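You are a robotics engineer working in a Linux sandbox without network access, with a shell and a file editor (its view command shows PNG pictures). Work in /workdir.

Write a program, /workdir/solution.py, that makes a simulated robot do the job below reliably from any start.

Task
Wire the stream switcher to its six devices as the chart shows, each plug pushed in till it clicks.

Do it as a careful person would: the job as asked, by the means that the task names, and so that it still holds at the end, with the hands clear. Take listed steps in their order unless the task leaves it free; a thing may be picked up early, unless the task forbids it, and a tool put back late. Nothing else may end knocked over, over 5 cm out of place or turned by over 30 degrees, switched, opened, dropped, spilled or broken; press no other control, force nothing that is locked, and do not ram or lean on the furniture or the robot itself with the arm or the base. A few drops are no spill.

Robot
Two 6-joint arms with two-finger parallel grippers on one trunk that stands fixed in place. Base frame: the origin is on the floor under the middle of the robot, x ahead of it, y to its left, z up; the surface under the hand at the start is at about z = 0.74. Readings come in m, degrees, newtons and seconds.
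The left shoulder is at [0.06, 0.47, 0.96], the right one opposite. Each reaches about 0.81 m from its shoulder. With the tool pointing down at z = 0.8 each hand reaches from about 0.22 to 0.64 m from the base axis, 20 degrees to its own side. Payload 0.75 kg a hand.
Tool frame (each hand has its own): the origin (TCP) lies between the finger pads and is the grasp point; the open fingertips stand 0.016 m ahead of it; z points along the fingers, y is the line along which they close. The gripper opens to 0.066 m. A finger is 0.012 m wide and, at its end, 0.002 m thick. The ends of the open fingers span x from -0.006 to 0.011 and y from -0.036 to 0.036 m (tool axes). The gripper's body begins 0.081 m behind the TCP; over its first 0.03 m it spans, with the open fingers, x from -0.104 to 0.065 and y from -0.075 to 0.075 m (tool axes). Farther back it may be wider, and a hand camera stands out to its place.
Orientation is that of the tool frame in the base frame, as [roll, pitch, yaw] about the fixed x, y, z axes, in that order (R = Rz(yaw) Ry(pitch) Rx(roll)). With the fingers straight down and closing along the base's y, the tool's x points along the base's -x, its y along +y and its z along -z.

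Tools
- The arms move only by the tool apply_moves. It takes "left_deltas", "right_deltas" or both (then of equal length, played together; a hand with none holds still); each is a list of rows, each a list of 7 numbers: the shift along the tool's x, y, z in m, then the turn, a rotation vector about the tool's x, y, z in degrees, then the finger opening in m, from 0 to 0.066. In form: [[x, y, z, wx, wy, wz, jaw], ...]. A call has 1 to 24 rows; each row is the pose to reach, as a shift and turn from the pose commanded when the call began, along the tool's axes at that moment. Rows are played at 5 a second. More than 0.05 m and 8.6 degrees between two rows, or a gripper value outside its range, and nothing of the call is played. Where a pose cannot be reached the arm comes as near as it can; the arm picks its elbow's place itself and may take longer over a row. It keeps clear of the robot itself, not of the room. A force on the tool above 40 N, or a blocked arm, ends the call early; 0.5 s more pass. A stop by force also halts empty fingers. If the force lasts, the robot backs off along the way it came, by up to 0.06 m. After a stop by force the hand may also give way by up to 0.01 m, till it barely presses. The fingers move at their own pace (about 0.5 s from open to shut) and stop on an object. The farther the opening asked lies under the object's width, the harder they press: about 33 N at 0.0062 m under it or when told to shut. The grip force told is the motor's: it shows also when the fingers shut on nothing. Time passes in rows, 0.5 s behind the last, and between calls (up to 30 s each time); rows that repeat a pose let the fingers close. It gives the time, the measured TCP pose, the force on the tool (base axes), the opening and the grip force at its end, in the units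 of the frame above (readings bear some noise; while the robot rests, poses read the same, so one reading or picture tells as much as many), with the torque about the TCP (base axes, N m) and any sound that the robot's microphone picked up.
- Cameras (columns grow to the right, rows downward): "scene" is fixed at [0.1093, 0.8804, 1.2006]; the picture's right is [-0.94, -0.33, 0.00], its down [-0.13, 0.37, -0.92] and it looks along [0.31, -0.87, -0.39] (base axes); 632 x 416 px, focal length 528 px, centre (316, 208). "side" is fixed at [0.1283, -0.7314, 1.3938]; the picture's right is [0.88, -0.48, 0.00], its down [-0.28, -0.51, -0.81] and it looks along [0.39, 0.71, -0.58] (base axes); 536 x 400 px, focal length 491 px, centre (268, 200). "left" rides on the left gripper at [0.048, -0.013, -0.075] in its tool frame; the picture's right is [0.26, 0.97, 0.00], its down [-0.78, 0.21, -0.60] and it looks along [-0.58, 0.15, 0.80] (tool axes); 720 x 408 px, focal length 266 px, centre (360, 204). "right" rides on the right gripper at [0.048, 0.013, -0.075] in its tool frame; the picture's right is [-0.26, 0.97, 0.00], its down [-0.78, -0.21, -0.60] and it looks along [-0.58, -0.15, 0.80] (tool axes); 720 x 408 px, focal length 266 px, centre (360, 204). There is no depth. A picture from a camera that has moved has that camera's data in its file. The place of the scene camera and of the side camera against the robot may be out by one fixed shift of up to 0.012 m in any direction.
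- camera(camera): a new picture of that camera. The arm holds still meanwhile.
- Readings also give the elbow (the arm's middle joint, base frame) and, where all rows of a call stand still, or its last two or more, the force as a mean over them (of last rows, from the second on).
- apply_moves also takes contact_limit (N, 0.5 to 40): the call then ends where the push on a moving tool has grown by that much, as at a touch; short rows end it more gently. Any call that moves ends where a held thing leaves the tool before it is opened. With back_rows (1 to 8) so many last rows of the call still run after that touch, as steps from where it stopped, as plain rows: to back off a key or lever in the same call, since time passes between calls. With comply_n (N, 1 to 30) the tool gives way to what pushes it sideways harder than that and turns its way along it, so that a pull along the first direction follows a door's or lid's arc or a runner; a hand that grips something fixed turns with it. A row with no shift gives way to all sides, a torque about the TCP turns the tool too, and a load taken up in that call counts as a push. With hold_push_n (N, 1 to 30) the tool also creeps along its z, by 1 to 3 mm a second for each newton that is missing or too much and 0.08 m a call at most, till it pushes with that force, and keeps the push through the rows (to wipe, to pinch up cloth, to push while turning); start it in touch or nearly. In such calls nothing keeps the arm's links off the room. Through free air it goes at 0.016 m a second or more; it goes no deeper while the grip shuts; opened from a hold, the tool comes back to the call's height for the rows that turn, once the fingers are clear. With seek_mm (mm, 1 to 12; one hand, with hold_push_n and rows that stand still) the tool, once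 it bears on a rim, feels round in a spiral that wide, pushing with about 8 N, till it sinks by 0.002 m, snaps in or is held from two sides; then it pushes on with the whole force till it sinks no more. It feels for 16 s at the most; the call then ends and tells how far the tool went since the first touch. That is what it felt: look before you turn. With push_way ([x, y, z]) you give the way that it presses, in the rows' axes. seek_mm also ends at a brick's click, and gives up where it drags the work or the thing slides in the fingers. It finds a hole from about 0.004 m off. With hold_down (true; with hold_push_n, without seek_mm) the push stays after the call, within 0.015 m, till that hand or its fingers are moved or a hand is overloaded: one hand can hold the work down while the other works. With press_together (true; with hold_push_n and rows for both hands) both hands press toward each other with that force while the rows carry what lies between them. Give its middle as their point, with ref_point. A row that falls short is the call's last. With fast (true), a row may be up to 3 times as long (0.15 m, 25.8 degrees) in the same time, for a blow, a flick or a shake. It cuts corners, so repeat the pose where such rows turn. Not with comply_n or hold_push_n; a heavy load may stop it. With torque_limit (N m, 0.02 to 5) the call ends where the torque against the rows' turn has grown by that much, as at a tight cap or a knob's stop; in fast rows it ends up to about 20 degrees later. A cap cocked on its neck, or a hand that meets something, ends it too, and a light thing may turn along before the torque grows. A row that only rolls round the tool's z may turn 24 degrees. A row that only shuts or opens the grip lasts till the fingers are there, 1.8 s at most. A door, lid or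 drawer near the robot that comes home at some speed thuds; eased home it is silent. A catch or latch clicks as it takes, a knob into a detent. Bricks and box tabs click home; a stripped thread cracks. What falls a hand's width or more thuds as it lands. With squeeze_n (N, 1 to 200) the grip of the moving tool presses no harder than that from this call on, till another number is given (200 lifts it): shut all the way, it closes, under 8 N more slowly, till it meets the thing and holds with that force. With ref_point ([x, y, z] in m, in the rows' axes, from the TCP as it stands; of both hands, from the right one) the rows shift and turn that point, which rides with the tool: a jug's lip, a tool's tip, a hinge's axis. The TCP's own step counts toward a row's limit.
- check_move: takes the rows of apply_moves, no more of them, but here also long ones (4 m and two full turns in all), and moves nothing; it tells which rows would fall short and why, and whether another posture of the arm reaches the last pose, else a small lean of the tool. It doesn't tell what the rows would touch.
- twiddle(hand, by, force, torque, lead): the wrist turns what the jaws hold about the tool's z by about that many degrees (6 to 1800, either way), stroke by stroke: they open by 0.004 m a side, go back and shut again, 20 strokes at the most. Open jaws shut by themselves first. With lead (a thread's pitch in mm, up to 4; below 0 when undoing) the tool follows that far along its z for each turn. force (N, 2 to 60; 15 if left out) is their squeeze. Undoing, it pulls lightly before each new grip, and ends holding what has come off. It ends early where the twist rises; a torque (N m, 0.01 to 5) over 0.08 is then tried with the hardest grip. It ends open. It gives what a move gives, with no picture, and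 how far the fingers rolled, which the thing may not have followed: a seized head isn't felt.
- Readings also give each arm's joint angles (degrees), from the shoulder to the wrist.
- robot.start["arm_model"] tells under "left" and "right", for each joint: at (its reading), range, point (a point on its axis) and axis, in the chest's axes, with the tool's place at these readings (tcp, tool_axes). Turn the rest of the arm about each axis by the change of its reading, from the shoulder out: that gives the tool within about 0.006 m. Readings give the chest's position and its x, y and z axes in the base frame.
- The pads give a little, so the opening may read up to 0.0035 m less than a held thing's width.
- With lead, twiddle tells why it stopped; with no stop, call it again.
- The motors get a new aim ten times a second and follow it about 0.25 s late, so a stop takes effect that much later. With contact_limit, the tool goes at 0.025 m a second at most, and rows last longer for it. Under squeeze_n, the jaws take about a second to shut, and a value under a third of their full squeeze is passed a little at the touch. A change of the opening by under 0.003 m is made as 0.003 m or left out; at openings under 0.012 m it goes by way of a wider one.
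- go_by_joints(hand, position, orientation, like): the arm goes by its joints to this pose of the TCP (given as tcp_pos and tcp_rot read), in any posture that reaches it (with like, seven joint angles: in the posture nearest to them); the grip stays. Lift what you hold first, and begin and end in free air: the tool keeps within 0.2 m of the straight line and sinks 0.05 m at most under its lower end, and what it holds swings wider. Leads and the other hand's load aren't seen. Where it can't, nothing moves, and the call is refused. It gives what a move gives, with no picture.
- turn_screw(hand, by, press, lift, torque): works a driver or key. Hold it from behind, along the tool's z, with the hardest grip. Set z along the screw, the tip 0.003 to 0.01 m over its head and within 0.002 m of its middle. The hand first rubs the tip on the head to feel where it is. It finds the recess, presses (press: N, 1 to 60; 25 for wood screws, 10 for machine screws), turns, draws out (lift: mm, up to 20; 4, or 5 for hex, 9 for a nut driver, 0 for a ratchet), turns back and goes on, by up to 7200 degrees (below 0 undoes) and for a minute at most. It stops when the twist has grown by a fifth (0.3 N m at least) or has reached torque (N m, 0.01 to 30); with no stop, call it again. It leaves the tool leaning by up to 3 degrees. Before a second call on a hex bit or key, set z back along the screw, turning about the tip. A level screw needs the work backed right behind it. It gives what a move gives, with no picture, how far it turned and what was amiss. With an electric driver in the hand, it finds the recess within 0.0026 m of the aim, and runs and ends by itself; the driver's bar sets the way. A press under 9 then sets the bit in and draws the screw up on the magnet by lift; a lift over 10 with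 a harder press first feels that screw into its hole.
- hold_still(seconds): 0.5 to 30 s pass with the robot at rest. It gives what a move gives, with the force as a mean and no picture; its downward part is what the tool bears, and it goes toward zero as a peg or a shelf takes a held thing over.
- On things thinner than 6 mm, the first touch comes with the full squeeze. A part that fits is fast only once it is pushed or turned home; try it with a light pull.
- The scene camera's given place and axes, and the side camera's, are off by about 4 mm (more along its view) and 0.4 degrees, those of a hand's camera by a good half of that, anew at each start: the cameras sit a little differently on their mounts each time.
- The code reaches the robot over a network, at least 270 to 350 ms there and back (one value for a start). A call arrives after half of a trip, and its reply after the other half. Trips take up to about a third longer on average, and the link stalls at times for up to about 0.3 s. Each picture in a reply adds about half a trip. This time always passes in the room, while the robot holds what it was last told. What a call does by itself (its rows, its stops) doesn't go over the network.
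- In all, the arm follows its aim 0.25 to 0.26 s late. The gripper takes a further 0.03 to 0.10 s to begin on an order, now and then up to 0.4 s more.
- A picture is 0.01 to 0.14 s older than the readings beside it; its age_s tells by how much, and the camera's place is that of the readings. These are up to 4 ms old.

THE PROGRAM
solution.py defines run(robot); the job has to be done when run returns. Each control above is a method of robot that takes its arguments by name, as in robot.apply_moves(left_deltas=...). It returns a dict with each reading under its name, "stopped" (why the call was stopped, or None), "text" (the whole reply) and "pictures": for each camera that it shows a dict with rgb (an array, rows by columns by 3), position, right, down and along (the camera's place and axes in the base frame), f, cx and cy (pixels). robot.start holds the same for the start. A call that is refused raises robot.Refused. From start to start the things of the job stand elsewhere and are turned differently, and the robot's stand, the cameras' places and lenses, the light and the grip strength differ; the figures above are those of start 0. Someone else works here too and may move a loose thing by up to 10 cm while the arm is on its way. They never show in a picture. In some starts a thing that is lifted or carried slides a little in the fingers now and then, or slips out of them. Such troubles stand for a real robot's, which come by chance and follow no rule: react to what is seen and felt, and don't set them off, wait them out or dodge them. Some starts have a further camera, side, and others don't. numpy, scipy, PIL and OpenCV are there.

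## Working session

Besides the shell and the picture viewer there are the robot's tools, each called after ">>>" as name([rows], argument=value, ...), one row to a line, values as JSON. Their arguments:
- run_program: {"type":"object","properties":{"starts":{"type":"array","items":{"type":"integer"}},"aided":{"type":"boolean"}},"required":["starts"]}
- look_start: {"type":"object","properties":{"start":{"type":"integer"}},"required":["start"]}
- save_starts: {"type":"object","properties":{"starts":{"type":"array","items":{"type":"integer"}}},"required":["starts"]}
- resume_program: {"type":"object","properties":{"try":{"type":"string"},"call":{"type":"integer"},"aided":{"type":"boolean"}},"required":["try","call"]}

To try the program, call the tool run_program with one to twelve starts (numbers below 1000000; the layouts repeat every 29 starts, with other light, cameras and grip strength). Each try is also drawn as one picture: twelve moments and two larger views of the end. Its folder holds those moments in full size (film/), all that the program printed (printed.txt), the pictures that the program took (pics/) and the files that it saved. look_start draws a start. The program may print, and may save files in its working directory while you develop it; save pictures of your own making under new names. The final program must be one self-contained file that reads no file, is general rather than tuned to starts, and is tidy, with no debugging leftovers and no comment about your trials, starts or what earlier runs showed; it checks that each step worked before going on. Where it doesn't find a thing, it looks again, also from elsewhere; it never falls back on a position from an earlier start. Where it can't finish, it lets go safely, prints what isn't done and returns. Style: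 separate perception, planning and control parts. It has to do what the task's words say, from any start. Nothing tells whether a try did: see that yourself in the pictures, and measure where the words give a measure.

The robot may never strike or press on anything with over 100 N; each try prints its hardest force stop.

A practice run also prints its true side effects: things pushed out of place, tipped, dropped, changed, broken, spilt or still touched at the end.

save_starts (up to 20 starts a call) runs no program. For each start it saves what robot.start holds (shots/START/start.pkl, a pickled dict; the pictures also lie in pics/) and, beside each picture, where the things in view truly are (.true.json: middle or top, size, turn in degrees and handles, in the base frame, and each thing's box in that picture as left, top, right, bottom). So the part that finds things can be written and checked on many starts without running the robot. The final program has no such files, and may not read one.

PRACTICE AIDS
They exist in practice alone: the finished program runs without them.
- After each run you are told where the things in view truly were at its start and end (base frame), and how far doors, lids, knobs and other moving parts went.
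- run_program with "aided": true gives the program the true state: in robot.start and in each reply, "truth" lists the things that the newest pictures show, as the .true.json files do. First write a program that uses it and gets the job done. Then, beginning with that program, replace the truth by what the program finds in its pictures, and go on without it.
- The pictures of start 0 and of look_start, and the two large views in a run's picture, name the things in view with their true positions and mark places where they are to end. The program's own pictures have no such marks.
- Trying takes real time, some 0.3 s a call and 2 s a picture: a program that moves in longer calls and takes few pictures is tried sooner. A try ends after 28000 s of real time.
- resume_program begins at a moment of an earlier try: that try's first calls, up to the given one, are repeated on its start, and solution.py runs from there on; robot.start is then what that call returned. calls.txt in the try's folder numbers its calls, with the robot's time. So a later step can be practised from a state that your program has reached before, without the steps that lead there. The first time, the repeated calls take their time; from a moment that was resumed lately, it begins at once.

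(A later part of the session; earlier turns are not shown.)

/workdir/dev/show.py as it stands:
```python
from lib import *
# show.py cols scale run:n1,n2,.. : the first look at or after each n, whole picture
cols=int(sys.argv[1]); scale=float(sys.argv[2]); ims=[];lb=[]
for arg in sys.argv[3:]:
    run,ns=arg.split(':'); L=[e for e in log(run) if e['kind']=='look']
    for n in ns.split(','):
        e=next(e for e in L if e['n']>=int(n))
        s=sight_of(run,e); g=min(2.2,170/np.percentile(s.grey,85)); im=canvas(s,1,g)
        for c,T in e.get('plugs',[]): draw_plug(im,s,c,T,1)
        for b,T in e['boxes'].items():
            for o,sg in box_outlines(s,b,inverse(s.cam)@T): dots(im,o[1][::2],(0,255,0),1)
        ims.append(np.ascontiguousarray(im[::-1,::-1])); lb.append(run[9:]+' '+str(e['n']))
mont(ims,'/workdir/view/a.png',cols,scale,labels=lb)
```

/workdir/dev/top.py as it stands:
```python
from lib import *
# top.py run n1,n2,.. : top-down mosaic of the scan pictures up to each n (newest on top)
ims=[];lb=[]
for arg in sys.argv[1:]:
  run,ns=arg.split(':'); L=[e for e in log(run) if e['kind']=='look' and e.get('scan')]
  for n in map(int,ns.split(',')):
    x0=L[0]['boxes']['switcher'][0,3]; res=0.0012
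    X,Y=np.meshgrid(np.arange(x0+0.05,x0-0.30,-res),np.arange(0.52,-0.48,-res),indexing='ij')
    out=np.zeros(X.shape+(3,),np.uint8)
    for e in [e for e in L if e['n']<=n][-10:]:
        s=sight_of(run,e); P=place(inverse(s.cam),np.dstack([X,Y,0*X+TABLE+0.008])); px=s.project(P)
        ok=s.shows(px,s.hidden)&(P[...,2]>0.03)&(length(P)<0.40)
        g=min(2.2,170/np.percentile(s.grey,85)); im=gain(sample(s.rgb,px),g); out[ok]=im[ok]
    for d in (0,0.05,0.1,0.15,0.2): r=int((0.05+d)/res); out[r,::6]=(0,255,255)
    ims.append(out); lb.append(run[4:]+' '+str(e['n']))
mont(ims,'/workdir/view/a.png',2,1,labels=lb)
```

```bash
cd /workdir && dev/sum.sh 015_start0 015_start13 015_start17 | cut -c1-260
```

```text
##### 015_start0 snaps 7 steps 54  real 3382 cpu 396 calls 1497
#41 spot r(484,3,-2) z746 r r(527,-32,0)| !! #58 STOP the held thing left the tool; the commanded pose i
#65 spot g(520,-193,-5) z746 r g(507,-204,0)|
#88 spot w(463,101,2) z746 s0.95 l w(453,27,0)|
#112 monitor w(457,21,-8) z743 s0.92 r back24 pull34| !! #128 the plug cannot be pushed home with this grip !! #131 STOP the force on the tool passed its limit at 40 N (t
#138 monitor w(511,-165,-18) z746 s0.95 r| h0 SNAP19
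#179 switcher w(453,115,62) z744 s0.86 l lean34| h0 h0 h1 h-1 h1.9 h-1.9 !! #264 the plug does not go in
#273 switcher w(488,22,33) z746 s0.86 r lean46 back24| h0 h0 SNAP22
#334 spot y(486,230,-5) z746 l y(513,256,0)|
#352 switcher p(484,349,13) z747 s0.98 l| h0 SNAP22
#393 mic p(446,385,68) z747 s0.92 l| h0 !! #437 STOP the force on the tool passed its limit at 40 N (t h0 SNAP24
#486 switcher y(503,245,39) z746 s0.79 l back24 gap4| !! #495 lies over !! #497 lies over !! #499 lies over h0 SNAP28 !! #533 search yellow True
#533 drag y(529,155,1) z746 l back43 gap2 pull50| !! #552 search yellow True
#552 router y(494,171,15) z747 l lean22 pull25| !! #564 lies over !! #566 lies over !! #577 STOP the arm was blocked; the commanded pose is now th
#584 router y(504,403,32) z746 s0.94 l lean22 back12 gap4| !! #594 lies over !! #596 lies over !! #598 lies over !! #602 the plug cannot be pushed home with this grip
#610 router y(537,455,24) z746 l lean25 back24| h0 !! #656 STOP the force on the tool passed its limit at 40 N (t !! #656 left in [17.4 -1.4  2.4][ 0.4 -0.7  0.5]
#662 router y(573,442,-5) z763 l lean25 gap5| !! #687 STOP the force on the tool passed its limit at 40 N (t
#697 camera r(445,48,18) z745 l lean25| h0 SNAP19 !! #750 search red True
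#750 switcher r(392,21,-82) z746 l lean25 gap4 pull9| !! #759 lies over !! #761 lies over !! #763 lies over !! #769 the plug or its socket cannot be made out
#778 switcher r(430,65,-47) z748 l lean19| !! #794 the plug or its socket cannot be made out !! #797 STOP the force on the tool passed its limit at 40 N (t
#802 switcher r(453,51,-42) z747 l back24| !! #817 the plug or its socket cannot be made out
#827 switcher b(495,-301,-8) z746 r| !! #843 the plug or its socket cannot be made out
#853 switcher g(525,-124,-5) z746 r| !! #868 the plug or its socket cannot be made out
#879 switcher g(500,-100,-3) z746 r back12| !! #897 the plug or its socket cannot be made out
#906 switcher g(501,-110,-3) z746 r lean25| !! #921 the plug or its socket cannot be made out
#931 switcher g(482,-82,1) z746 r lean37| !! #941 lies over !! #943 lies over !! #945 lies over !! #951 the plug or its socket cannot be made out
#959 switcher b(455,-28,34) z746 r back24| !! #976 the plug or its socket cannot be made out !! #978 STOP the force on the tool passed its limit at 40 N (t
#983 speaker b(462,-295,-56) z747 r lean25| h0 SNAP21
#1022 switcher b(492,-36,47) z749 s0.85 r back12 gap4| !! #1024 the plug is not where it was seen
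#1028 switcher b(492,-31,49) z749 s0.84 r| !! #1030 the plug is not where it was seen
#1035 switcher r(460,59,-23) z747 s0.98 l lean37| !! #1041 the fingers do not hold the plug by its sides
#1046 switcher r(459,57,-25) z747 s0.95 l lean43| !! #1052 the fingers do not hold the plug by its sides
#1057 switcher r(459,57,-26) z747 s0.98 l lean25 back24| !! #1072 the plug or its socket cannot be made out
#1081 switcher r(463,66,-19) z747 s0.95 l lean37 back24| !! #1089 the fingers do not hold the plug by its sides
#1095 switcher b(492,-32,49) z749 s0.89 r lean25 back24 gap4| !! #1097 the plug is not where it was seen
#1101 switcher b(492,-32,49) z749 s0.87 r lean25 gap4| !! #1103 the plug is not where it was seen
#1107 switcher b(492,-32,49) z749 s0.87 r back24| !! #1109 the plug is not where it was seen
#1113 switcher b(491,-32,50) z749 s0.84 r lean25 back24 gap4| !! #1115 the plug is not where it was seen
#1119 switcher g(504,-109,-8) z746 r back24| !! #1135 the plug or its socket cannot be made out
#1143 switcher g(502,-99,-6) z746 r lean19| !! #1163 the plug or its socket cannot be made out
#1171 switcher g(482,-97,-6) z747 r lean43| !! #1188 the plug or its socket cannot be made out
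#1198 switcher g(480,-69,-0) z746 r lean25 back24| !! #1215 the plug or its socket cannot be made out
#1224 switcher r(464,65,-20) z747 s0.93 l| !! #1230 the fingers do not hold the plug by its sides
#1235 switcher r(464,63,-21) z747 s0.93 l back12| !! #1241 the fingers do not hold the plug by its sides
#1246 switcher r(463,61,-24) z747 s0.96 l lean25| !! #1253 the plug cannot be made out in the fingers
#1258 switcher r(463,61,-24) z747 s0.96 l lean37| !! #1265 the fingers do not hold the plug by its sides
#1271 spot g(481,-58,1) z746 r g(510,-95,0)| !! #1280 lies over !! #1282 lies over !! #1284 lies over
#1293 switcher b(398,-19,77) z746 r lean37 gap4| !! #1308 the plug or its socket cannot be made out !! #1312 STOP the force on the tool passed its limit at 40 N (
#1317 switcher b(472,-45,49) z746 r| !! #1334 the plug or its socket cannot be made out !! #1336 STOP the force on the tool passed its limit at 45 N (
#1341 switcher b(502,-24,43) z750 s0.95 r lean25| !! #1343 the plug is not where it was seen
#1347 switcher b(497,-23,47) z750 s0.96 r back12| !! #1349 the plug is not where it was seen
#1353 switcher g(511,-93,-0) z746 r lean37 back24| !! #1371 the plug or its socket cannot be made out
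#1379 switcher g(501,-100,-6) z747 r| !! #1395 the plug or its socket cannot be made out
#1403 switcher g(482,-94,-5) z746 r lean25| !! #1418 the plug or its socket cannot be made out
#1426 switcher g(501,-60,1) z746 r lean37| !! #1435 lies over !! #1437 lies over !! #1439 lies over !! #1445 the plug or its socket cannot be made out
  gaps y0.7 y0.3 (#1454 swi w none) (#1456 swi w none) (#1458 swi w none) (#1462 swi p none) (#1464 swi p none) (#1466 swi p none) (#1469 swi y none) (#1471 swi y none) (#1473 swi y none) (#1476 mic p none) (#1478 mic p none) (#1480 mic p none) r0.1 y-0. w-1.3
##### 015_start13 snaps 11 steps 54  real 3650 cpu 188 calls 1850
#41 spot r(481,-71,-0) z746 r r(506,1,0)|
#68 spot g(482,-264,-13) z747 r g(521,-296,0)|
#91 monitor w(444,2,-17) z746 r pull32| !! #103 lies over !! #105 lies over !! #107 lies over h0 SNAP20 !! #137 no aside r(541,-237,-124)
#137 switcher w(438,6,63) z743 s0.91 r| h0 SNAP20
#180 spot y(527,123,15) z746 l y(502,83,0)|
#198 spot p(419,266,-17) z745 s0.94 l lean16 p(425,45,0)| !! #207 lies over !! #209 lies over !! #211 lies over
#220 spot p(426,37,-18) z747 s0.98 l p(425,45,0)| !! #230 lies over !! #232 lies over !! #234 lies over
#243 spot p(426,38,-16) z747 s0.96 l p(425,45,0)| !! #253 lies over !! #255 lies over !! #257 lies over
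#266 spot p(427,38,-18) z747 s0.98 l p(424,45,0)| !! #276 lies over !! #278 lies over !! #280 lies over
#289 spot p(427,38,-19) z747 l p(424,45,0)| !! #298 lies over !! #300 lies over !! #302 lies over
#311 spot p(427,38,-18) z747 s0.98 l p(424,45,0)| !! #320 lies over !! #322 lies over !! #324 lies over
#333 spot p(429,44,-15) z747 s0.98 l p(424,45,0)| !! #342 lies over !! #344 lies over !! #346 lies over
#355 switcher p(426,41,-13) z747 s0.98 r lean34| h0 !! #395 STOP the arm was blocked; the commanded pose is now th !! #397 left in [ 4.1 -0.9 -1.2][ 0.1  0.2 -0.6]
#403 switcher p(518,-39,1) z763 s0.89 r gap5| !! #429 STOP the arm was blocked; the commanded pose is now th !! #438 search purple True
#441 switcher p(513,-39,-22) z747 s0.91 r| h0 !! #478 STOP the arm was blocked; the commanded pose is now th !! #480 left in [ 4.  -1.2 -0.4][ 1.1 -1.6 -1.9]
#486 switcher p(514,-42,1) z763 s0.84 r gap5| !! #515 STOP the arm was blocked; the commanded pose is now th !! #524 search purple True
#527 switcher p(510,-31,-21) z746 s0.92 r lean34| h0 !! #565 STOP the arm was blocked; the commanded pose is now th !! #567 left in [ 3.6 -1.7 -0.3][ 0.  -1.1 -1.2]
#573 switcher p(516,-41,-1) z763 s0.83 r gap5| !! #602 STOP the arm was blocked; the commanded pose is now th
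#612 switcher y(519,85,9) z746 l| h0 SNAP19
#649 router y(509,193,20) z746 l| h0 h0 h1 SNAP31
#725 spot r(520,-137,38) z746 r lean28 back28 r(406,-53,0)|
#743 spot r(417,-17,57) z746 r lean28 r(426,-45,0)|
#763 spot r(442,-18,44) z746 r r(426,-32,0)|
#781 spot r(452,-15,36) z746 r r(446,-38,0)|
#801 spot r(467,-22,36) z746 r r(446,-34,0)|
#825 spot r(467,-16,34) z746 r r(446,-28,0)|
#847 spot r(456,-7,43) z746 r r(446,-32,0)|
#871 spot r(466,-15,37) z746 r r(446,-27,0)|
#893 spot r(466,-11,37) z746 r r(446,-23,0)|
#916 spot r(468,-6,33) z746 r r(446,-17,0)|
#937 spot r(470,-1,28) z746 r r(446,-11,0)|
#959 spot r(464,8,33) z745 r r(446,-15,0)|
#981 spot r(469,1,29) z745 r r(446,-9,0)|
#1002 spot r(467,7,31) z746 r r(446,-15,0)|
#1023 spot r(464,3,36) z746 r r(446,-9,0)|
#1042 speaker b(397,-439,-27) z746 r lean22| h0 SNAP20
#1080 switcher b(506,-354,-14) z746 r| h0 SNAP24
#1119 switcher g(495,-187,13) z746 r| h0 SNAP17
#1155 power g(526,-295,-4) z747 r lean19| h0 SNAP18 !! #1195 no aside r(464,7,34)
#1195 spot p(516,-4,-27) z747 l back24 p(404,31,0)|
#1214 spot r(468,8,40) z746 r r(520,-3,0)|
#1238 switcher p(408,30,-10) z746 r| !! #1253 lies over !! #1255 lies over !! #1257 lies over h0 !! #1286 STOP the arm was blocked; the commanded pose is now t h0 !! #1320 STOP the arm was blocked; the commanded pose is now t h-1 !! #1346 STOP the arm was bloc
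#1361 spot r(518,-16,15) z746 r back12 gap4 r(483,4,0)|
#1387 switcher p(471,-33,-15) z747 s0.96 r| h0 !! #1429 STOP the arm was blocked; the commanded pose is now t !! #1433 the plug cannot be pushed home with this grip
#1444 switcher p(474,-54,-9) z747 r lean25| h0 !! #1482 STOP the arm was blocked; the commanded pose is now t h0 !! #1508 STOP the arm was blocked; the commanded pose is now t h-1 !! #1534 STOP the arm was blocked; the commanded pose is now t h1 !! #1559 STOP 
#1594 mic p(387,217,72) z746 l lean25| h0 SNAP24 !! #1645 search red True
#1645 switcher r(548,-207,36) z747 r back24 pull11| h0 h0 h1 h-1 !! #1702 the robot has let off the push h1.9 SNAP26
#1723 spot r(504,3,18) z746 r back24 gap2 pull37 r(446,8,0)| !! #1734 something keeps the fingers from the plug POP !! #1775 search red True !! #1777 no route r(477,-21,-162) 0
#1777 switcher r(520,-7,52) z748 s0.71 r lean37 back12 gap2 pull25| !! #1779 the plug is not where it was seen !! #1785 search red True !! #1785 no route r(476,-22,-162) 0
#1785 switcher r(520,-7,52) z750 s0.73 r lean37 back12 gap2 pull25| !! #1787 the plug is not where it was seen !! #1791 no route r(477,-21,-162) 0
#1791 switcher r(519,-7,52) z748 s0.70 r lean37 gap2 pull32| !! #1793 the plug is not where it was seen !! #1797 no route r(477,-22,-162) 0
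#1797 switcher r(519,-7,52) z748 s0.69 r lean37 back12 gap2 pull25| !! #1799 the plug is not where it was seen !! #1805 search red True !! #1805 no route r(477,-22,-162) 0
#1805 switcher r(519,-7,52) z748 s0.71 r lean37 gap2 pull32| !! #1807 the plug is not where it was seen !! #1811 no route r(477,-21,-162) 0
#1811 switcher r(519,-7,52) z748 s0.67 r lean37 gap2 pull32| !! #1813 the plug is not where it was seen
  gaps p-22.6 (#436 swi p none OPEN) p-24.1 (#522 swi p none OPEN) p-22.8 (#609 swi p none OPEN) (#1354 swi p none OPEN) (#1739 swi r none OPEN) p-1.1 w-0.7 b-0.3 g-0.8 w-2.4 b0.1 g-0.1 y-0.2 p-0.3 y-1.1 p-1.3 w-0.7 b-0.2 g-0.6 w-2.4 b-0. g-0.1 y-0.2 p-0.1 y-0
##### 015_start17 snaps 11 steps 58  real 3307 cpu 190 calls 1733
#39 spot g(440,-134,-25) z745 r g(508,-127,0)|
#60 spot w(500,104,9) z746 s0.89 l w(397,58,0)|
#83 spot w(414,44,-19) z745 s0.96 l w(396,59,0)|
#109 spot w(408,46,-17) z746 l w(396,59,0)|
#132 spot w(413,47,-17) z746 s0.95 l w(396,59,0)|
#155 spot w(412,44,-19) z746 s0.98 l w(396,59,0)|
#178 spot w(414,52,-16) z746 s0.98 l w(396,59,0)|
#201 spot w(412,45,-18) z746 s0.95 l w(396,59,0)|
#224 spot w(411,51,-15) z746 s0.98 l w(396,59,0)|
#249 spot w(409,44,-21) z745 s0.97 l w(396,59,0)|
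#272 spot w(413,52,-17) z745 s0.97 l w(396,59,0)|
#296 spot w(411,41,-22) z745 s0.96 l w(396,58,0)|
#322 spot w(411,54,-16) z746 s0.98 l w(396,58,0)|
#345 spot w(411,43,-20) z746 s0.98 l w(396,58,0)|
#369 spot w(409,49,-17) z745 s0.95 l w(396,58,0)|
#393 spot w(407,47,-18) z745 s0.98 l w(396,58,0)|
#416 spot w(408,49,-17) z746 s0.95 l w(396,58,0)|
#436 spot y(520,228,12) z746 l y(532,261,0)|
#456 switcher p(436,367,-9) z746 s0.96 l lean16| h0 SNAP9
#503 mic p(410,346,69) z747 l| h0 SNAP19
#550 switcher y(530,270,25) z746 l| !! #561 STOP the held thing left the tool; the commanded pose 
#566 switcher y(530,271,27) z746 l lean25| h0 SNAP19
#603 router y(506,299,18) z746 l lean22| h0 !! #639 STOP the force on the tool passed its limit at 40 N (t !! #639 left in [10.6 -1.2  0.1][ 0.3 -0.1  0.3]
#645 router y(567,433,0) z763 l lean22 gap5| !! #667 STOP the force on the tool passed its limit at 40 N (t
#674 router y(567,433,0) z763 l lean22 gap5| !! #694 STOP the force on the tool passed its limit at 40 N (t
#701 router y(567,433,0) z763 l lean22 gap5| !! #723 the robot has let off the push
#730 router y(568,433,0) z763 l lean22 gap5| !! #752 STOP the force on the tool passed its limit at 40 N (t
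#764 camera r(434,21,7) z746 s0.98 l lean25 back24 gap2 pull37| h0 SNAP17
#803 switcher r(397,13,-77) z746 s0.98 l| !! #815 lies over !! #817 lies over !! #819 lies over h0 SNAP19
#850 spot g(411,-203,-35) z746 r g(522,-193,0)| !! #860 lies over !! #862 lies over !! #864 lies over
#874 speaker b(441,-314,1) z746 r| h0 SNAP20
#912 switcher b(478,-203,20) z746 r lean40 gap4 pull9| !! #921 lies over !! #923 lies over !! #925 lies over h0 SNAP21
#953 switcher g(497,-125,-4) z746 r| h0 SNAP15
#990 power g(520,-191,-4) z746 r| h0 h0 SNAP10
#1046 spot w(430,66,-21) z746 s0.97 l gap2 w(451,35,0)|
#1069 spot w(455,31,-23) z746 s0.88 l w(451,35,0)|
#1089 spot w(454,31,-18) z745 s0.95 l w(450,35,0)|
#1110 spot w(452,27,-19) z746 l w(450,35,0)|
#1130 spot w(453,30,-19) z746 s0.94 l w(450,35,0)|
#1151 spot w(454,30,-16) z746 s0.98 l w(450,35,0)|
#1171 spot w(454,31,-15) z746 s0.95 l w(450,35,0)|
#1192 spot w(454,33,-15) z745 s0.95 l w(450,35,0)|
#1214 spot w(455,27,-17) z746 s0.96 l w(450,35,0)|
#1235 spot w(454,30,-16) z746 s0.96 l w(450,35,0)|
#1258 spot w(457,31,-14) z746 s0.96 l w(450,35,0)|
#1278 spot w(454,29,-15) z746 s0.93 l w(450,35,0)|
#1301 spot w(459,29,-16) z746 l w(450,35,0)|
#1323 spot w(454,32,-15) z746 s0.95 l w(450,35,0)|
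#1343 spot w(456,30,-14) z746 s0.95 l w(450,35,0)|
#1364 spot w(454,30,-16) z746 s0.93 l w(450,35,0)|
#1386 spot w(454,30,-15) z746 s0.98 l w(450,35,0)|
#1407 spot w(452,33,-14) z746 s0.95 l w(450,35,0)|
#1427 spot w(453,34,-14) z745 s0.98 l w(450,35,0)|
#1447 spot w(453,34,-14) z746 s0.98 l w(450,35,0)|
#1467 monitor w(457,29,-13) z743 s0.88 r lean34 back24| h0 !! #1505 STOP the arm was blocked; the commanded pose is now t !! #1505 left in [ 6.9  0.9 -0.1][-0.5 -0.4 -0.5] !! #1513 search white True
#1516 monitor w(548,-170,-16) z745 s0.97 r| h0 SNAP21
#1556 switcher w(445,142,67) z744 s0.73 l back28 pull32| !! #1568 lies over !! #1570 lies over h0 h0 h1 h-1 !! #1634 the plug cannot be pushed home with this grip
#1643 switcher w(464,111,45) z746 s0.93 l pull8| h0 h0 SNAP16
  gaps y-0.1 y-0.2 y-0.2 y0.1 y-0.2 (#1511 mon w none OPEN) w-0.1 p-0.4 r-0.3 y-0.2 p-0.2 r0. y-0.4 b-0.4 g-0.2 w-0.1 b-0.4 g-0.8
```

```bash
cd /workdir/dev && python3 show.py 3 0.8 015_start9:109 015_start20:66,546,798 015_start27:512,645 015_start4:377,484,225
```

```text
(no output)
```

View /workdir/view/a.png

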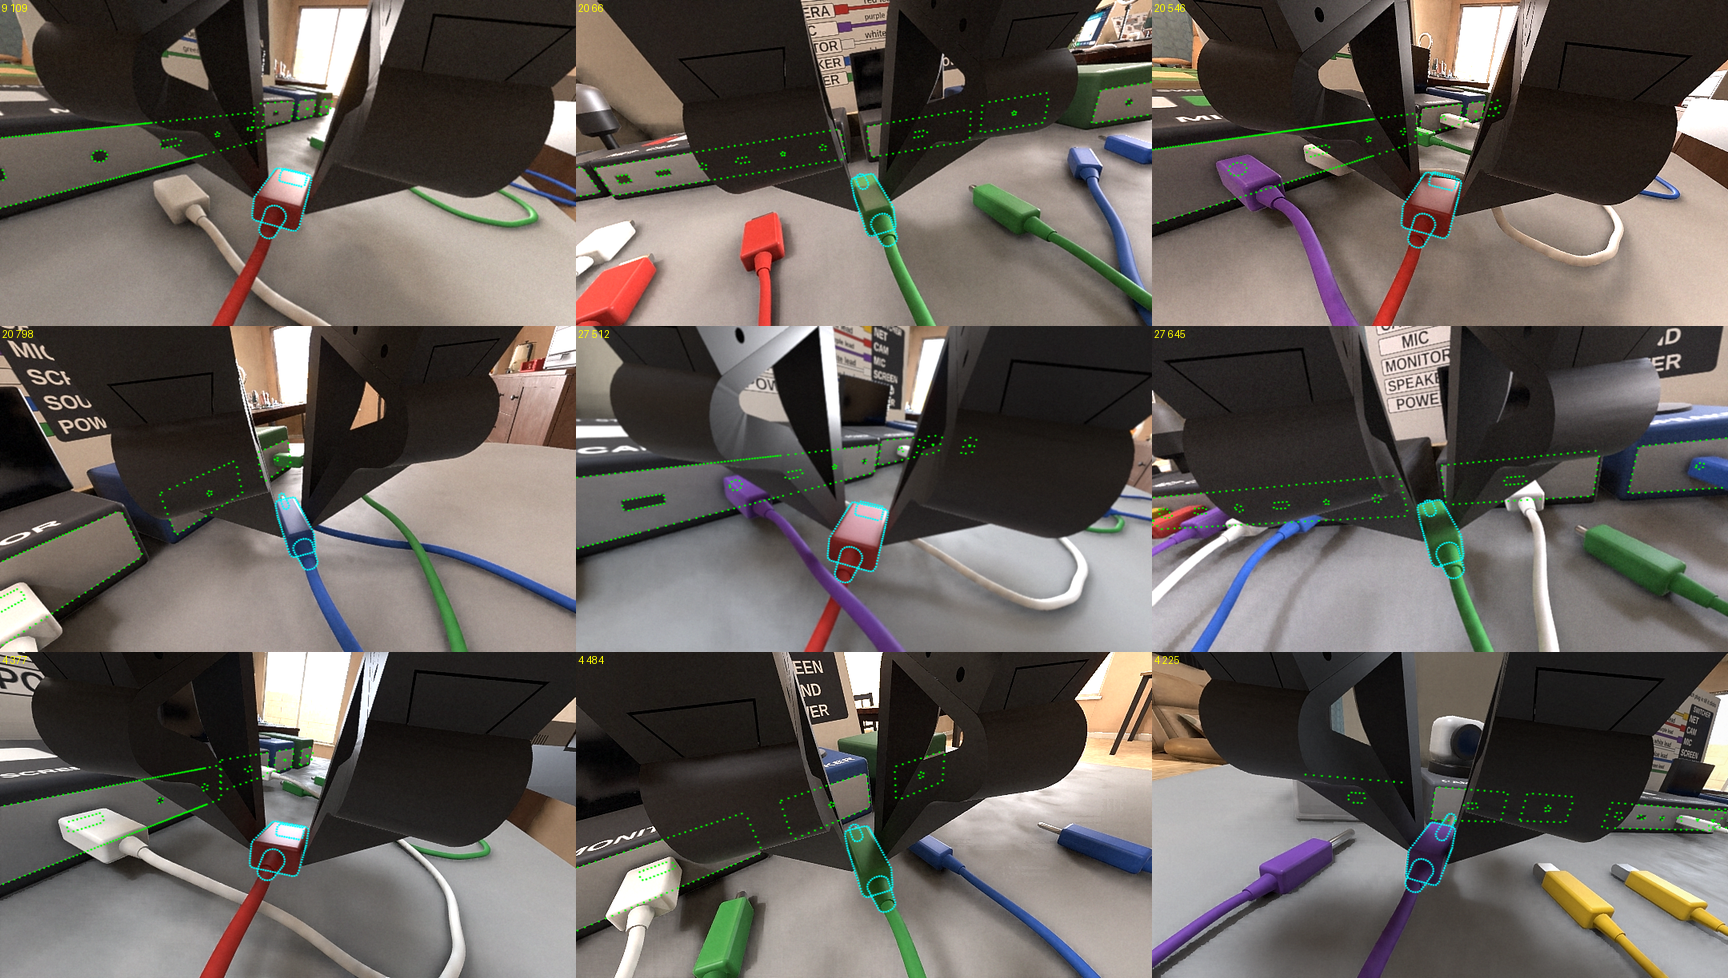

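```bash
cd /workdir && sed -n '/== #603 /,/== #674 /p' runs/015_start17/dbg.txt | cut -c1-200 | sed -n '28,125p'
```

```text
    push ff2 [ 4.1 -1.3  0.1][-0.1  0.4  0.2] u[ 1.6 -0.3]
  look 624 {'rou': 1.0} [565.7 434.   -0.2] held [-13.1  -0.   18.4][ 178.7  -17.  -179.9] s1.00 b0.28
  #625 t868 la [541.6 432.7 777.2] F[-13.9, 2.0, 1.8] w14.8  
    push ff4 [ 7.  -1.4  0.5][-0.1 -0.3 -0.4] u[2.9 0.1]
  #626 t869 la [543.4 432.6 776.9] F[-19.8, 0.9, 5.7] w14.8  
    push ff4 [ 8.7 -1.4  0.1][-0.1  0.  -0.3] u[4.7 0.1]
  #627 t870 la [543.8 432.6 776.9] F[-21.4, 1.8, 6.8] w14.8  
    push ff4 [ 9.1 -1.3  0. ][-0.   0.1 -0.2] u[5.  0.1]
  #628 t871 la [544.1 432.5 777. ] F[-21.1, 0.8, 7.3] w14.8  
    push ff6 [ 9.3 -1.4 -0. ][-0.   0.3 -0.2] u[5.3 0. ]
  #629 t872 la [546.9 432.5 777. ] F[-17.9, 0.8, 1.9] w14.8  
    push ff8 [12.3 -1.4  0.4][-0.1 -0.4 -0.3] u[8.2 0. ]
  look 630 {'rou': 1.0} [569.7 433.9  -0.7] held [-13.1   0.   18.2][178.7 -16.9 179.8] s1.00 b0.31
  #631 t874 la [548.5 432.5 776.7] F[-24.2, 0.4, 2.1] w14.8  
    push ff8 [ 9.8 -1.2  0.2][-0.1 -0.4  0.3] u[ 1.6 -0.1]
  #632 t875 la [548.7 432.5 776.6] F[-26.7, 1.0, 4.7] w14.8  
    push ff8 [ 9.9 -1.2  0.1][-0.1 -0.1  0.3] u[ 1.7 -0. ]
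  #633 t876 la [548.7 432.6 776.6] F[-26.7, 0.8, 5.6] w14.8  
    push ff10 [ 9.9 -1.3  0. ][-0.1  0.   0.1] u[ 1.7 -0.1]
  #634 t877 la [548.8 432.6 776.6] F[-27.3, 0.8, 7.4] w14.8  
    push ff12 [10.  -1.3 -0.1][-0.   0.   0.1] u[ 1.8 -0.1]
  #635 t878 la [548.9 432.5 776.5] F[-30.8, 1.6, 6.8] w14.8  
    push ff14 [10.1 -1.3 -0.2][-0.  0.  0.] u[ 1.9 -0.1]
  #636 t879 la [549.  432.4 776.5] F[-30.1, 1.1, 7.9] w14.8  
    push ff16 [10.2 -1.4 -0.1][-0.  -0.1  0.1] u[ 2.  -0.2]
  #637 t880 la [549.3 432.4 776.4] F[-37.1, 0.8, 8.5] w14.8  
    push ff18 [10.5 -1.5 -0.1][-0.1 -0.1 -0. ] u[ 2.3 -0.3]
  #638 t882 la [549.7 432.3 776.3] F[-34.4, 1.1, 7.6] w14.8  
    push ff18 [10.9 -1.4 -0.3][-0.  -0.2  0.2] u[ 2.7 -0.2]
  #639 t884 la [549.4 432.4 776.7] F[-4.7, -0.1, 2.4] w14.8 STOP 6 (left hand): the force on the tool passed its limit at 40 N (the readings are from after the stop); the commanded 
!! #639 stopped in row 6 (left hand): the force on the tool passed its limit at 40 N (the readings
!! #639 left in [10.6 -1.2  0.1][ 0.3 -0.1  0.3]
  #640 t885 la [550.4 432.1 777. ] F[1.6, 0.5, 0.3] w26.8  
  #641 t887 la [539.1 433.6 809.6] F[8.7, -0.4, -4.1] w26.8  
  #642 t888 la [502.6 435.2 893.2] F[9.2, -0.7, -2.0] w65.8  
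  #643 t890 lg [427.3 432.  900.1] F[7.2, -2.1, -2.0] w65.8  
  #644 t891 la [478.7 433.6 855.6] F[1.2, 0.1, 3.2] w65.8  
  look 645 {'rou': 1.0, 'cam': 1.0, 'mic': 0.98}  
??  #645 rou y [-0.1 -0.1 -0.1][-0.4  0.4  0.4] s1.00 seen1.00 
== #645 router y(567,433,0) z763 s1.00 l lean22 back18 gap5 pull0 
  #646 t894 la [532.8 432.8 833.8] F[-7.4, 0.0, 1.3] w29.8  
  look 647 {'rou': 1.0, 'cam': 1.0, 'mic': 1.0}  
    sight [566.8 433.3 763.4][ 0.1 -0.2  0.1] s1.00 seen1.00 b0.15 from [567.3 433.2 762.9][-0.4  0.4  0. ]
  #648 t896 la [541.7 432.9 796.4] F[-6.7, 1.9, 2.3] w25.8  
  look 649 {'rou': 1.0, 'cam': 0.99}  
    sight [566.1 433.2 764. ][ 0.9 -0.6 -0.1] s1.00 seen1.00 b0.12 from [566.8 433.3 763.4][ 0.1 -0.2  0.1]
  #650 t898 la [542.6 432.2 791. ] F[1.9, -1.7, 2.5] w25.8  
  #651 t899 la [548.4 434.3 776.9] F[-7.0, 0.2, 4.0] w25.8  
  #652 t900 la [549.1 433.9 776.3] F[-7.4, -0.7, 3.7] w14.9  
  look 653 {'rou': 0.9, 'cam': 0.99}  
    grasped [-10.5  -0.3  17.4][-179.9  -22.2 -179.3] s1.00 b0.14 sd0.7 from [-11.2  -0.9  17.9][-179.3  -21.7 -179.9]
  look 654 {'rou': 1.0} [568.4 433.2  -0.3] held [-10.6  -0.3  17.5][-179.6  -22.5 -179.3] s1.00 b0.19
  #655 t902 la [549.1 433.9 775.8] F[-12.5, -1.1, 4.4] w14.9  
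    push ff0 [10.1  0.3  0.5][-0.1  0.3  0.1] u[0.2 0.1]
  #656 t903 la [549.2 433.9 775.8] F[-13.0, -0.7, 6.8] w14.9  
    push ff2 [10.2  0.2  0.5][-0.2  0.3 -0.1] u[ 0.3 -0. ]
  #657 t904 la [549.3 433.6 775.8] F[-19.2, 0.5, 3.9] w14.9  
    push ff4 [10.3 -0.   0.5][-0.3  0.3 -0. ] u[ 0.4 -0.3]
  #658 t905 la [549.4 433.4 775.8] F[-14.9, -0.3, 5.4] w14.9  
    push ff6 [10.4 -0.3  0.5][-0.1  0.3 -0.2] u[ 0.5 -0.6]
  #659 t906 la [549.5 433.3 775.7] F[-21.8, 1.3, 6.7] w14.9  
    push ff8 [10.5 -0.4  0.4][-0.1  0.3 -0.1] u[ 0.6 -0.7]
  #660 t908 la [549.6 433.2 775.6] F[-21.4, 0.5, 8.3] w14.9  
    push ff10 [10.6 -0.4  0.4][ 0.   0.2 -0. ] u[ 0.7 -0.7]
  #661 t908 la [549.7 433.1 775.5] F[-22.9, 0.2, 7.6] w14.9  
    push ff12 [10.7 -0.6  0.2][-0.3  0.2 -0.2] u[ 0.8 -0.8]
  #662 t910 la [549.8 433.1 775.4] F[-26.1, 0.7, 7.3] w14.8  
    push ff14 [10.9 -0.5  0.2][ 0.   0.1 -0.1] u[ 0.9 -0.7]
  #663 t911 la [549.8 433.  775.4] F[-28.2, 1.1, 7.1] w14.8  
    push ff16 [10.9 -0.6  0.2][ 0.1  0.1 -0.2] u[ 1.  -0.8]
  #664 t912 la [550.1 432.9 775.3] F[-32.6, 0.8, 6.0] w14.8  
    push ff18 [11.2 -0.7  0.1][ 0.   0.1 -0.1] u[ 1.2 -0.9]
  #665 t913 la [550.6 432.9 775.4] F[-33.3, 1.4, 5.9] w14.9  
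    push ff20 [11.7 -0.7  0.3][-0.1 -0.1 -0.2] u[ 1.8 -1. ]
  #666 t914 la [551.5 433.3 775.6] F[-35.2, -0.2, 4.2] w14.9  
    push ff22 [12.7 -0.4  0.6][-0.3 -0.4 -0.2] u[ 2.8 -0.7]
  #667 t915 la [551.2 433.6 775.9] F[-6.1, -0.1, 3.2] w14.8 STOP 1 (left hand): the force on the tool passed its limit at 40 N (the readings are from after the stop); the commanded 
!! #667 stopped in row 1 (left hand): the force on the tool passed its limit at 40 N (the readings
  look 668 {'rou': 1.0} [569.9 433.2  -0.3] held [-8.5 -0.2 16.8][180.  -23.9 179.9] s1.00 b0.19 slid
  #669 t917 la [551.3 434.3 776. ] F[-1.6, 1.0, 1.3] w26.8  
  #670 t919 la [537.3 435.9 808.1] F[8.2, -0.4, -4.5] w26.8  
  #671 t920 la [500.2 437.8 892.8] F[8.7, 0.4, -2.2] w65.8  
  #672 t922 lg [422.9 436.8 896.7] F[0.5, 1.0, -4.3] w65.8  
  #673 t923 la [478.7 433.8 854.9] F[1.3, 1.9, 2.2] w65.8  
  look 674 {'rou': 1.0, 'cam': 1.0, 'mic': 1.0}  
??  #674 rou y [-0.2 -0.  -0. ][-0.5  0.2  0.7] s1.00 seen1.00 
== #674 router y(567,433,0) z763 s1.00 l lean22 back18 gap5 pull0 
```

```bash
cd /workdir/dev && python3 top.py 015_start0:334,393,486,533,584,750
```

```text
(no output)
```

View /workdir/view/a.png

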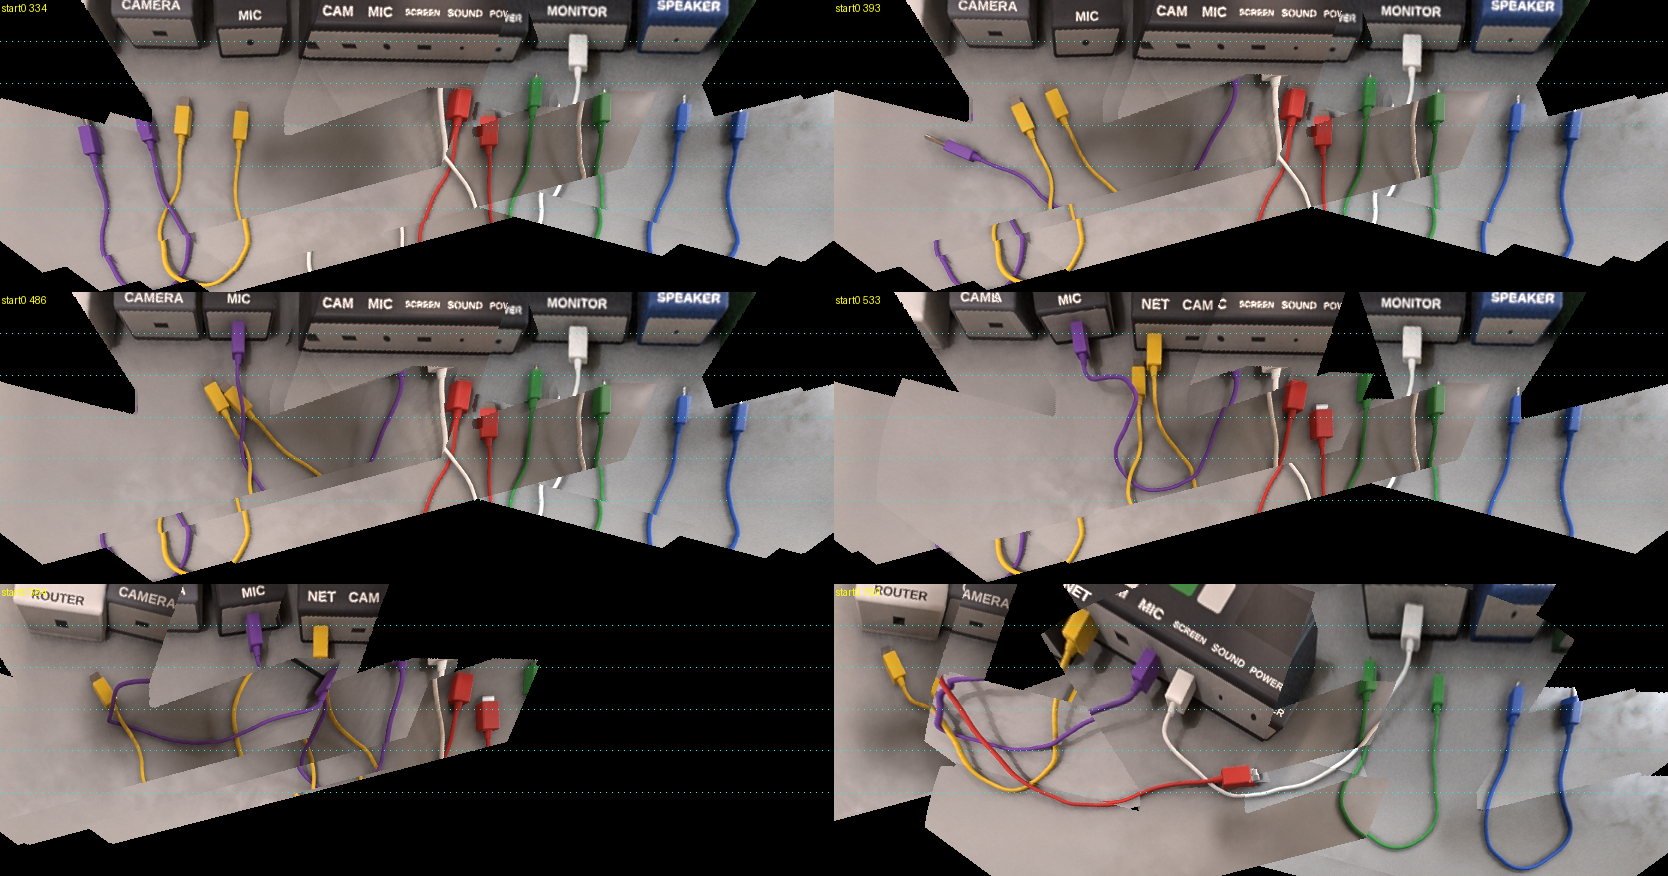

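```bash
cd /workdir && ls && wc -l src/*.py dev/*.py dev/*.sh && mkdir -p old && cp -r src old/src_015 && ls runs | tail -20 && df -h . | tail -1
```

```text
__pycache__
dev
old
pics
runs
shots
solution.py
src
start0
view
   154 src/p1_geometry.py
    85 src/p2_things.py
   186 src/p3_edges.py
   269 src/p4_survey.py
   270 src/p5_plugs.py
   241 src/p6_planning.py
   172 src/p7_arm.py
   272 src/p8_plugging.py
   264 src/p9_job.py
    34 dev/armfit.py
   129 dev/ba.py
    45 dev/ba2.py
    44 dev/ba3.py
    30 dev/base.py
    49 dev/bk.py
    17 dev/e1.py
    19 dev/e2.py
    15 dev/e3.py
    76 dev/hooks.py
    19 dev/kin.py
    73 dev/lib.py
    17 dev/mont.py
    22 dev/plot.py
    13 dev/show.py
    15 dev/t1.py
    14 dev/t10.py
    17 dev/t11.py
    12 dev/t12.py
    11 dev/t13.py
    13 dev/t14.py
    15 dev/t15.py
    15 dev/t16.py
     5 dev/t17.py
    18 dev/t18.py
    28 dev/t19.py
    21 dev/t2.py
    13 dev/t20.py
    24 dev/t21.py
    14 dev/t22.py
    17 dev/t23.py
     9 dev/t3.py
    41 dev/t4.py
     8 dev/t5.py
    19 dev/t6.py
    13 dev/t7.py
    25 dev/t8.py
    32 dev/t9.py
    16 dev/top.py
    24 dev/track.py
    28 dev/util.py
    52 dev/vis0.py
    38 dev/x1.py
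    14 dev/x2.py
    19 dev/x3.py
    18 dev/x4.py
    95 dev/xc.py
    13 dev/zoom.py
    13 dev/zoom2.py
     2 dev/mk.sh
    20 dev/pecks.sh
    25 dev/sum.sh
  3291 total
008_start3
008_start8
009_start0
009_start17
010_start0
010_start5
011_start0
012_start0
013_start0
013_start17
014_start0
014_start17
015_start0
015_start13
015_start17
015_start20
015_start24
015_start27
015_start4
015_start9
/dev/vda        252G  4.8G   77G   6% /
```

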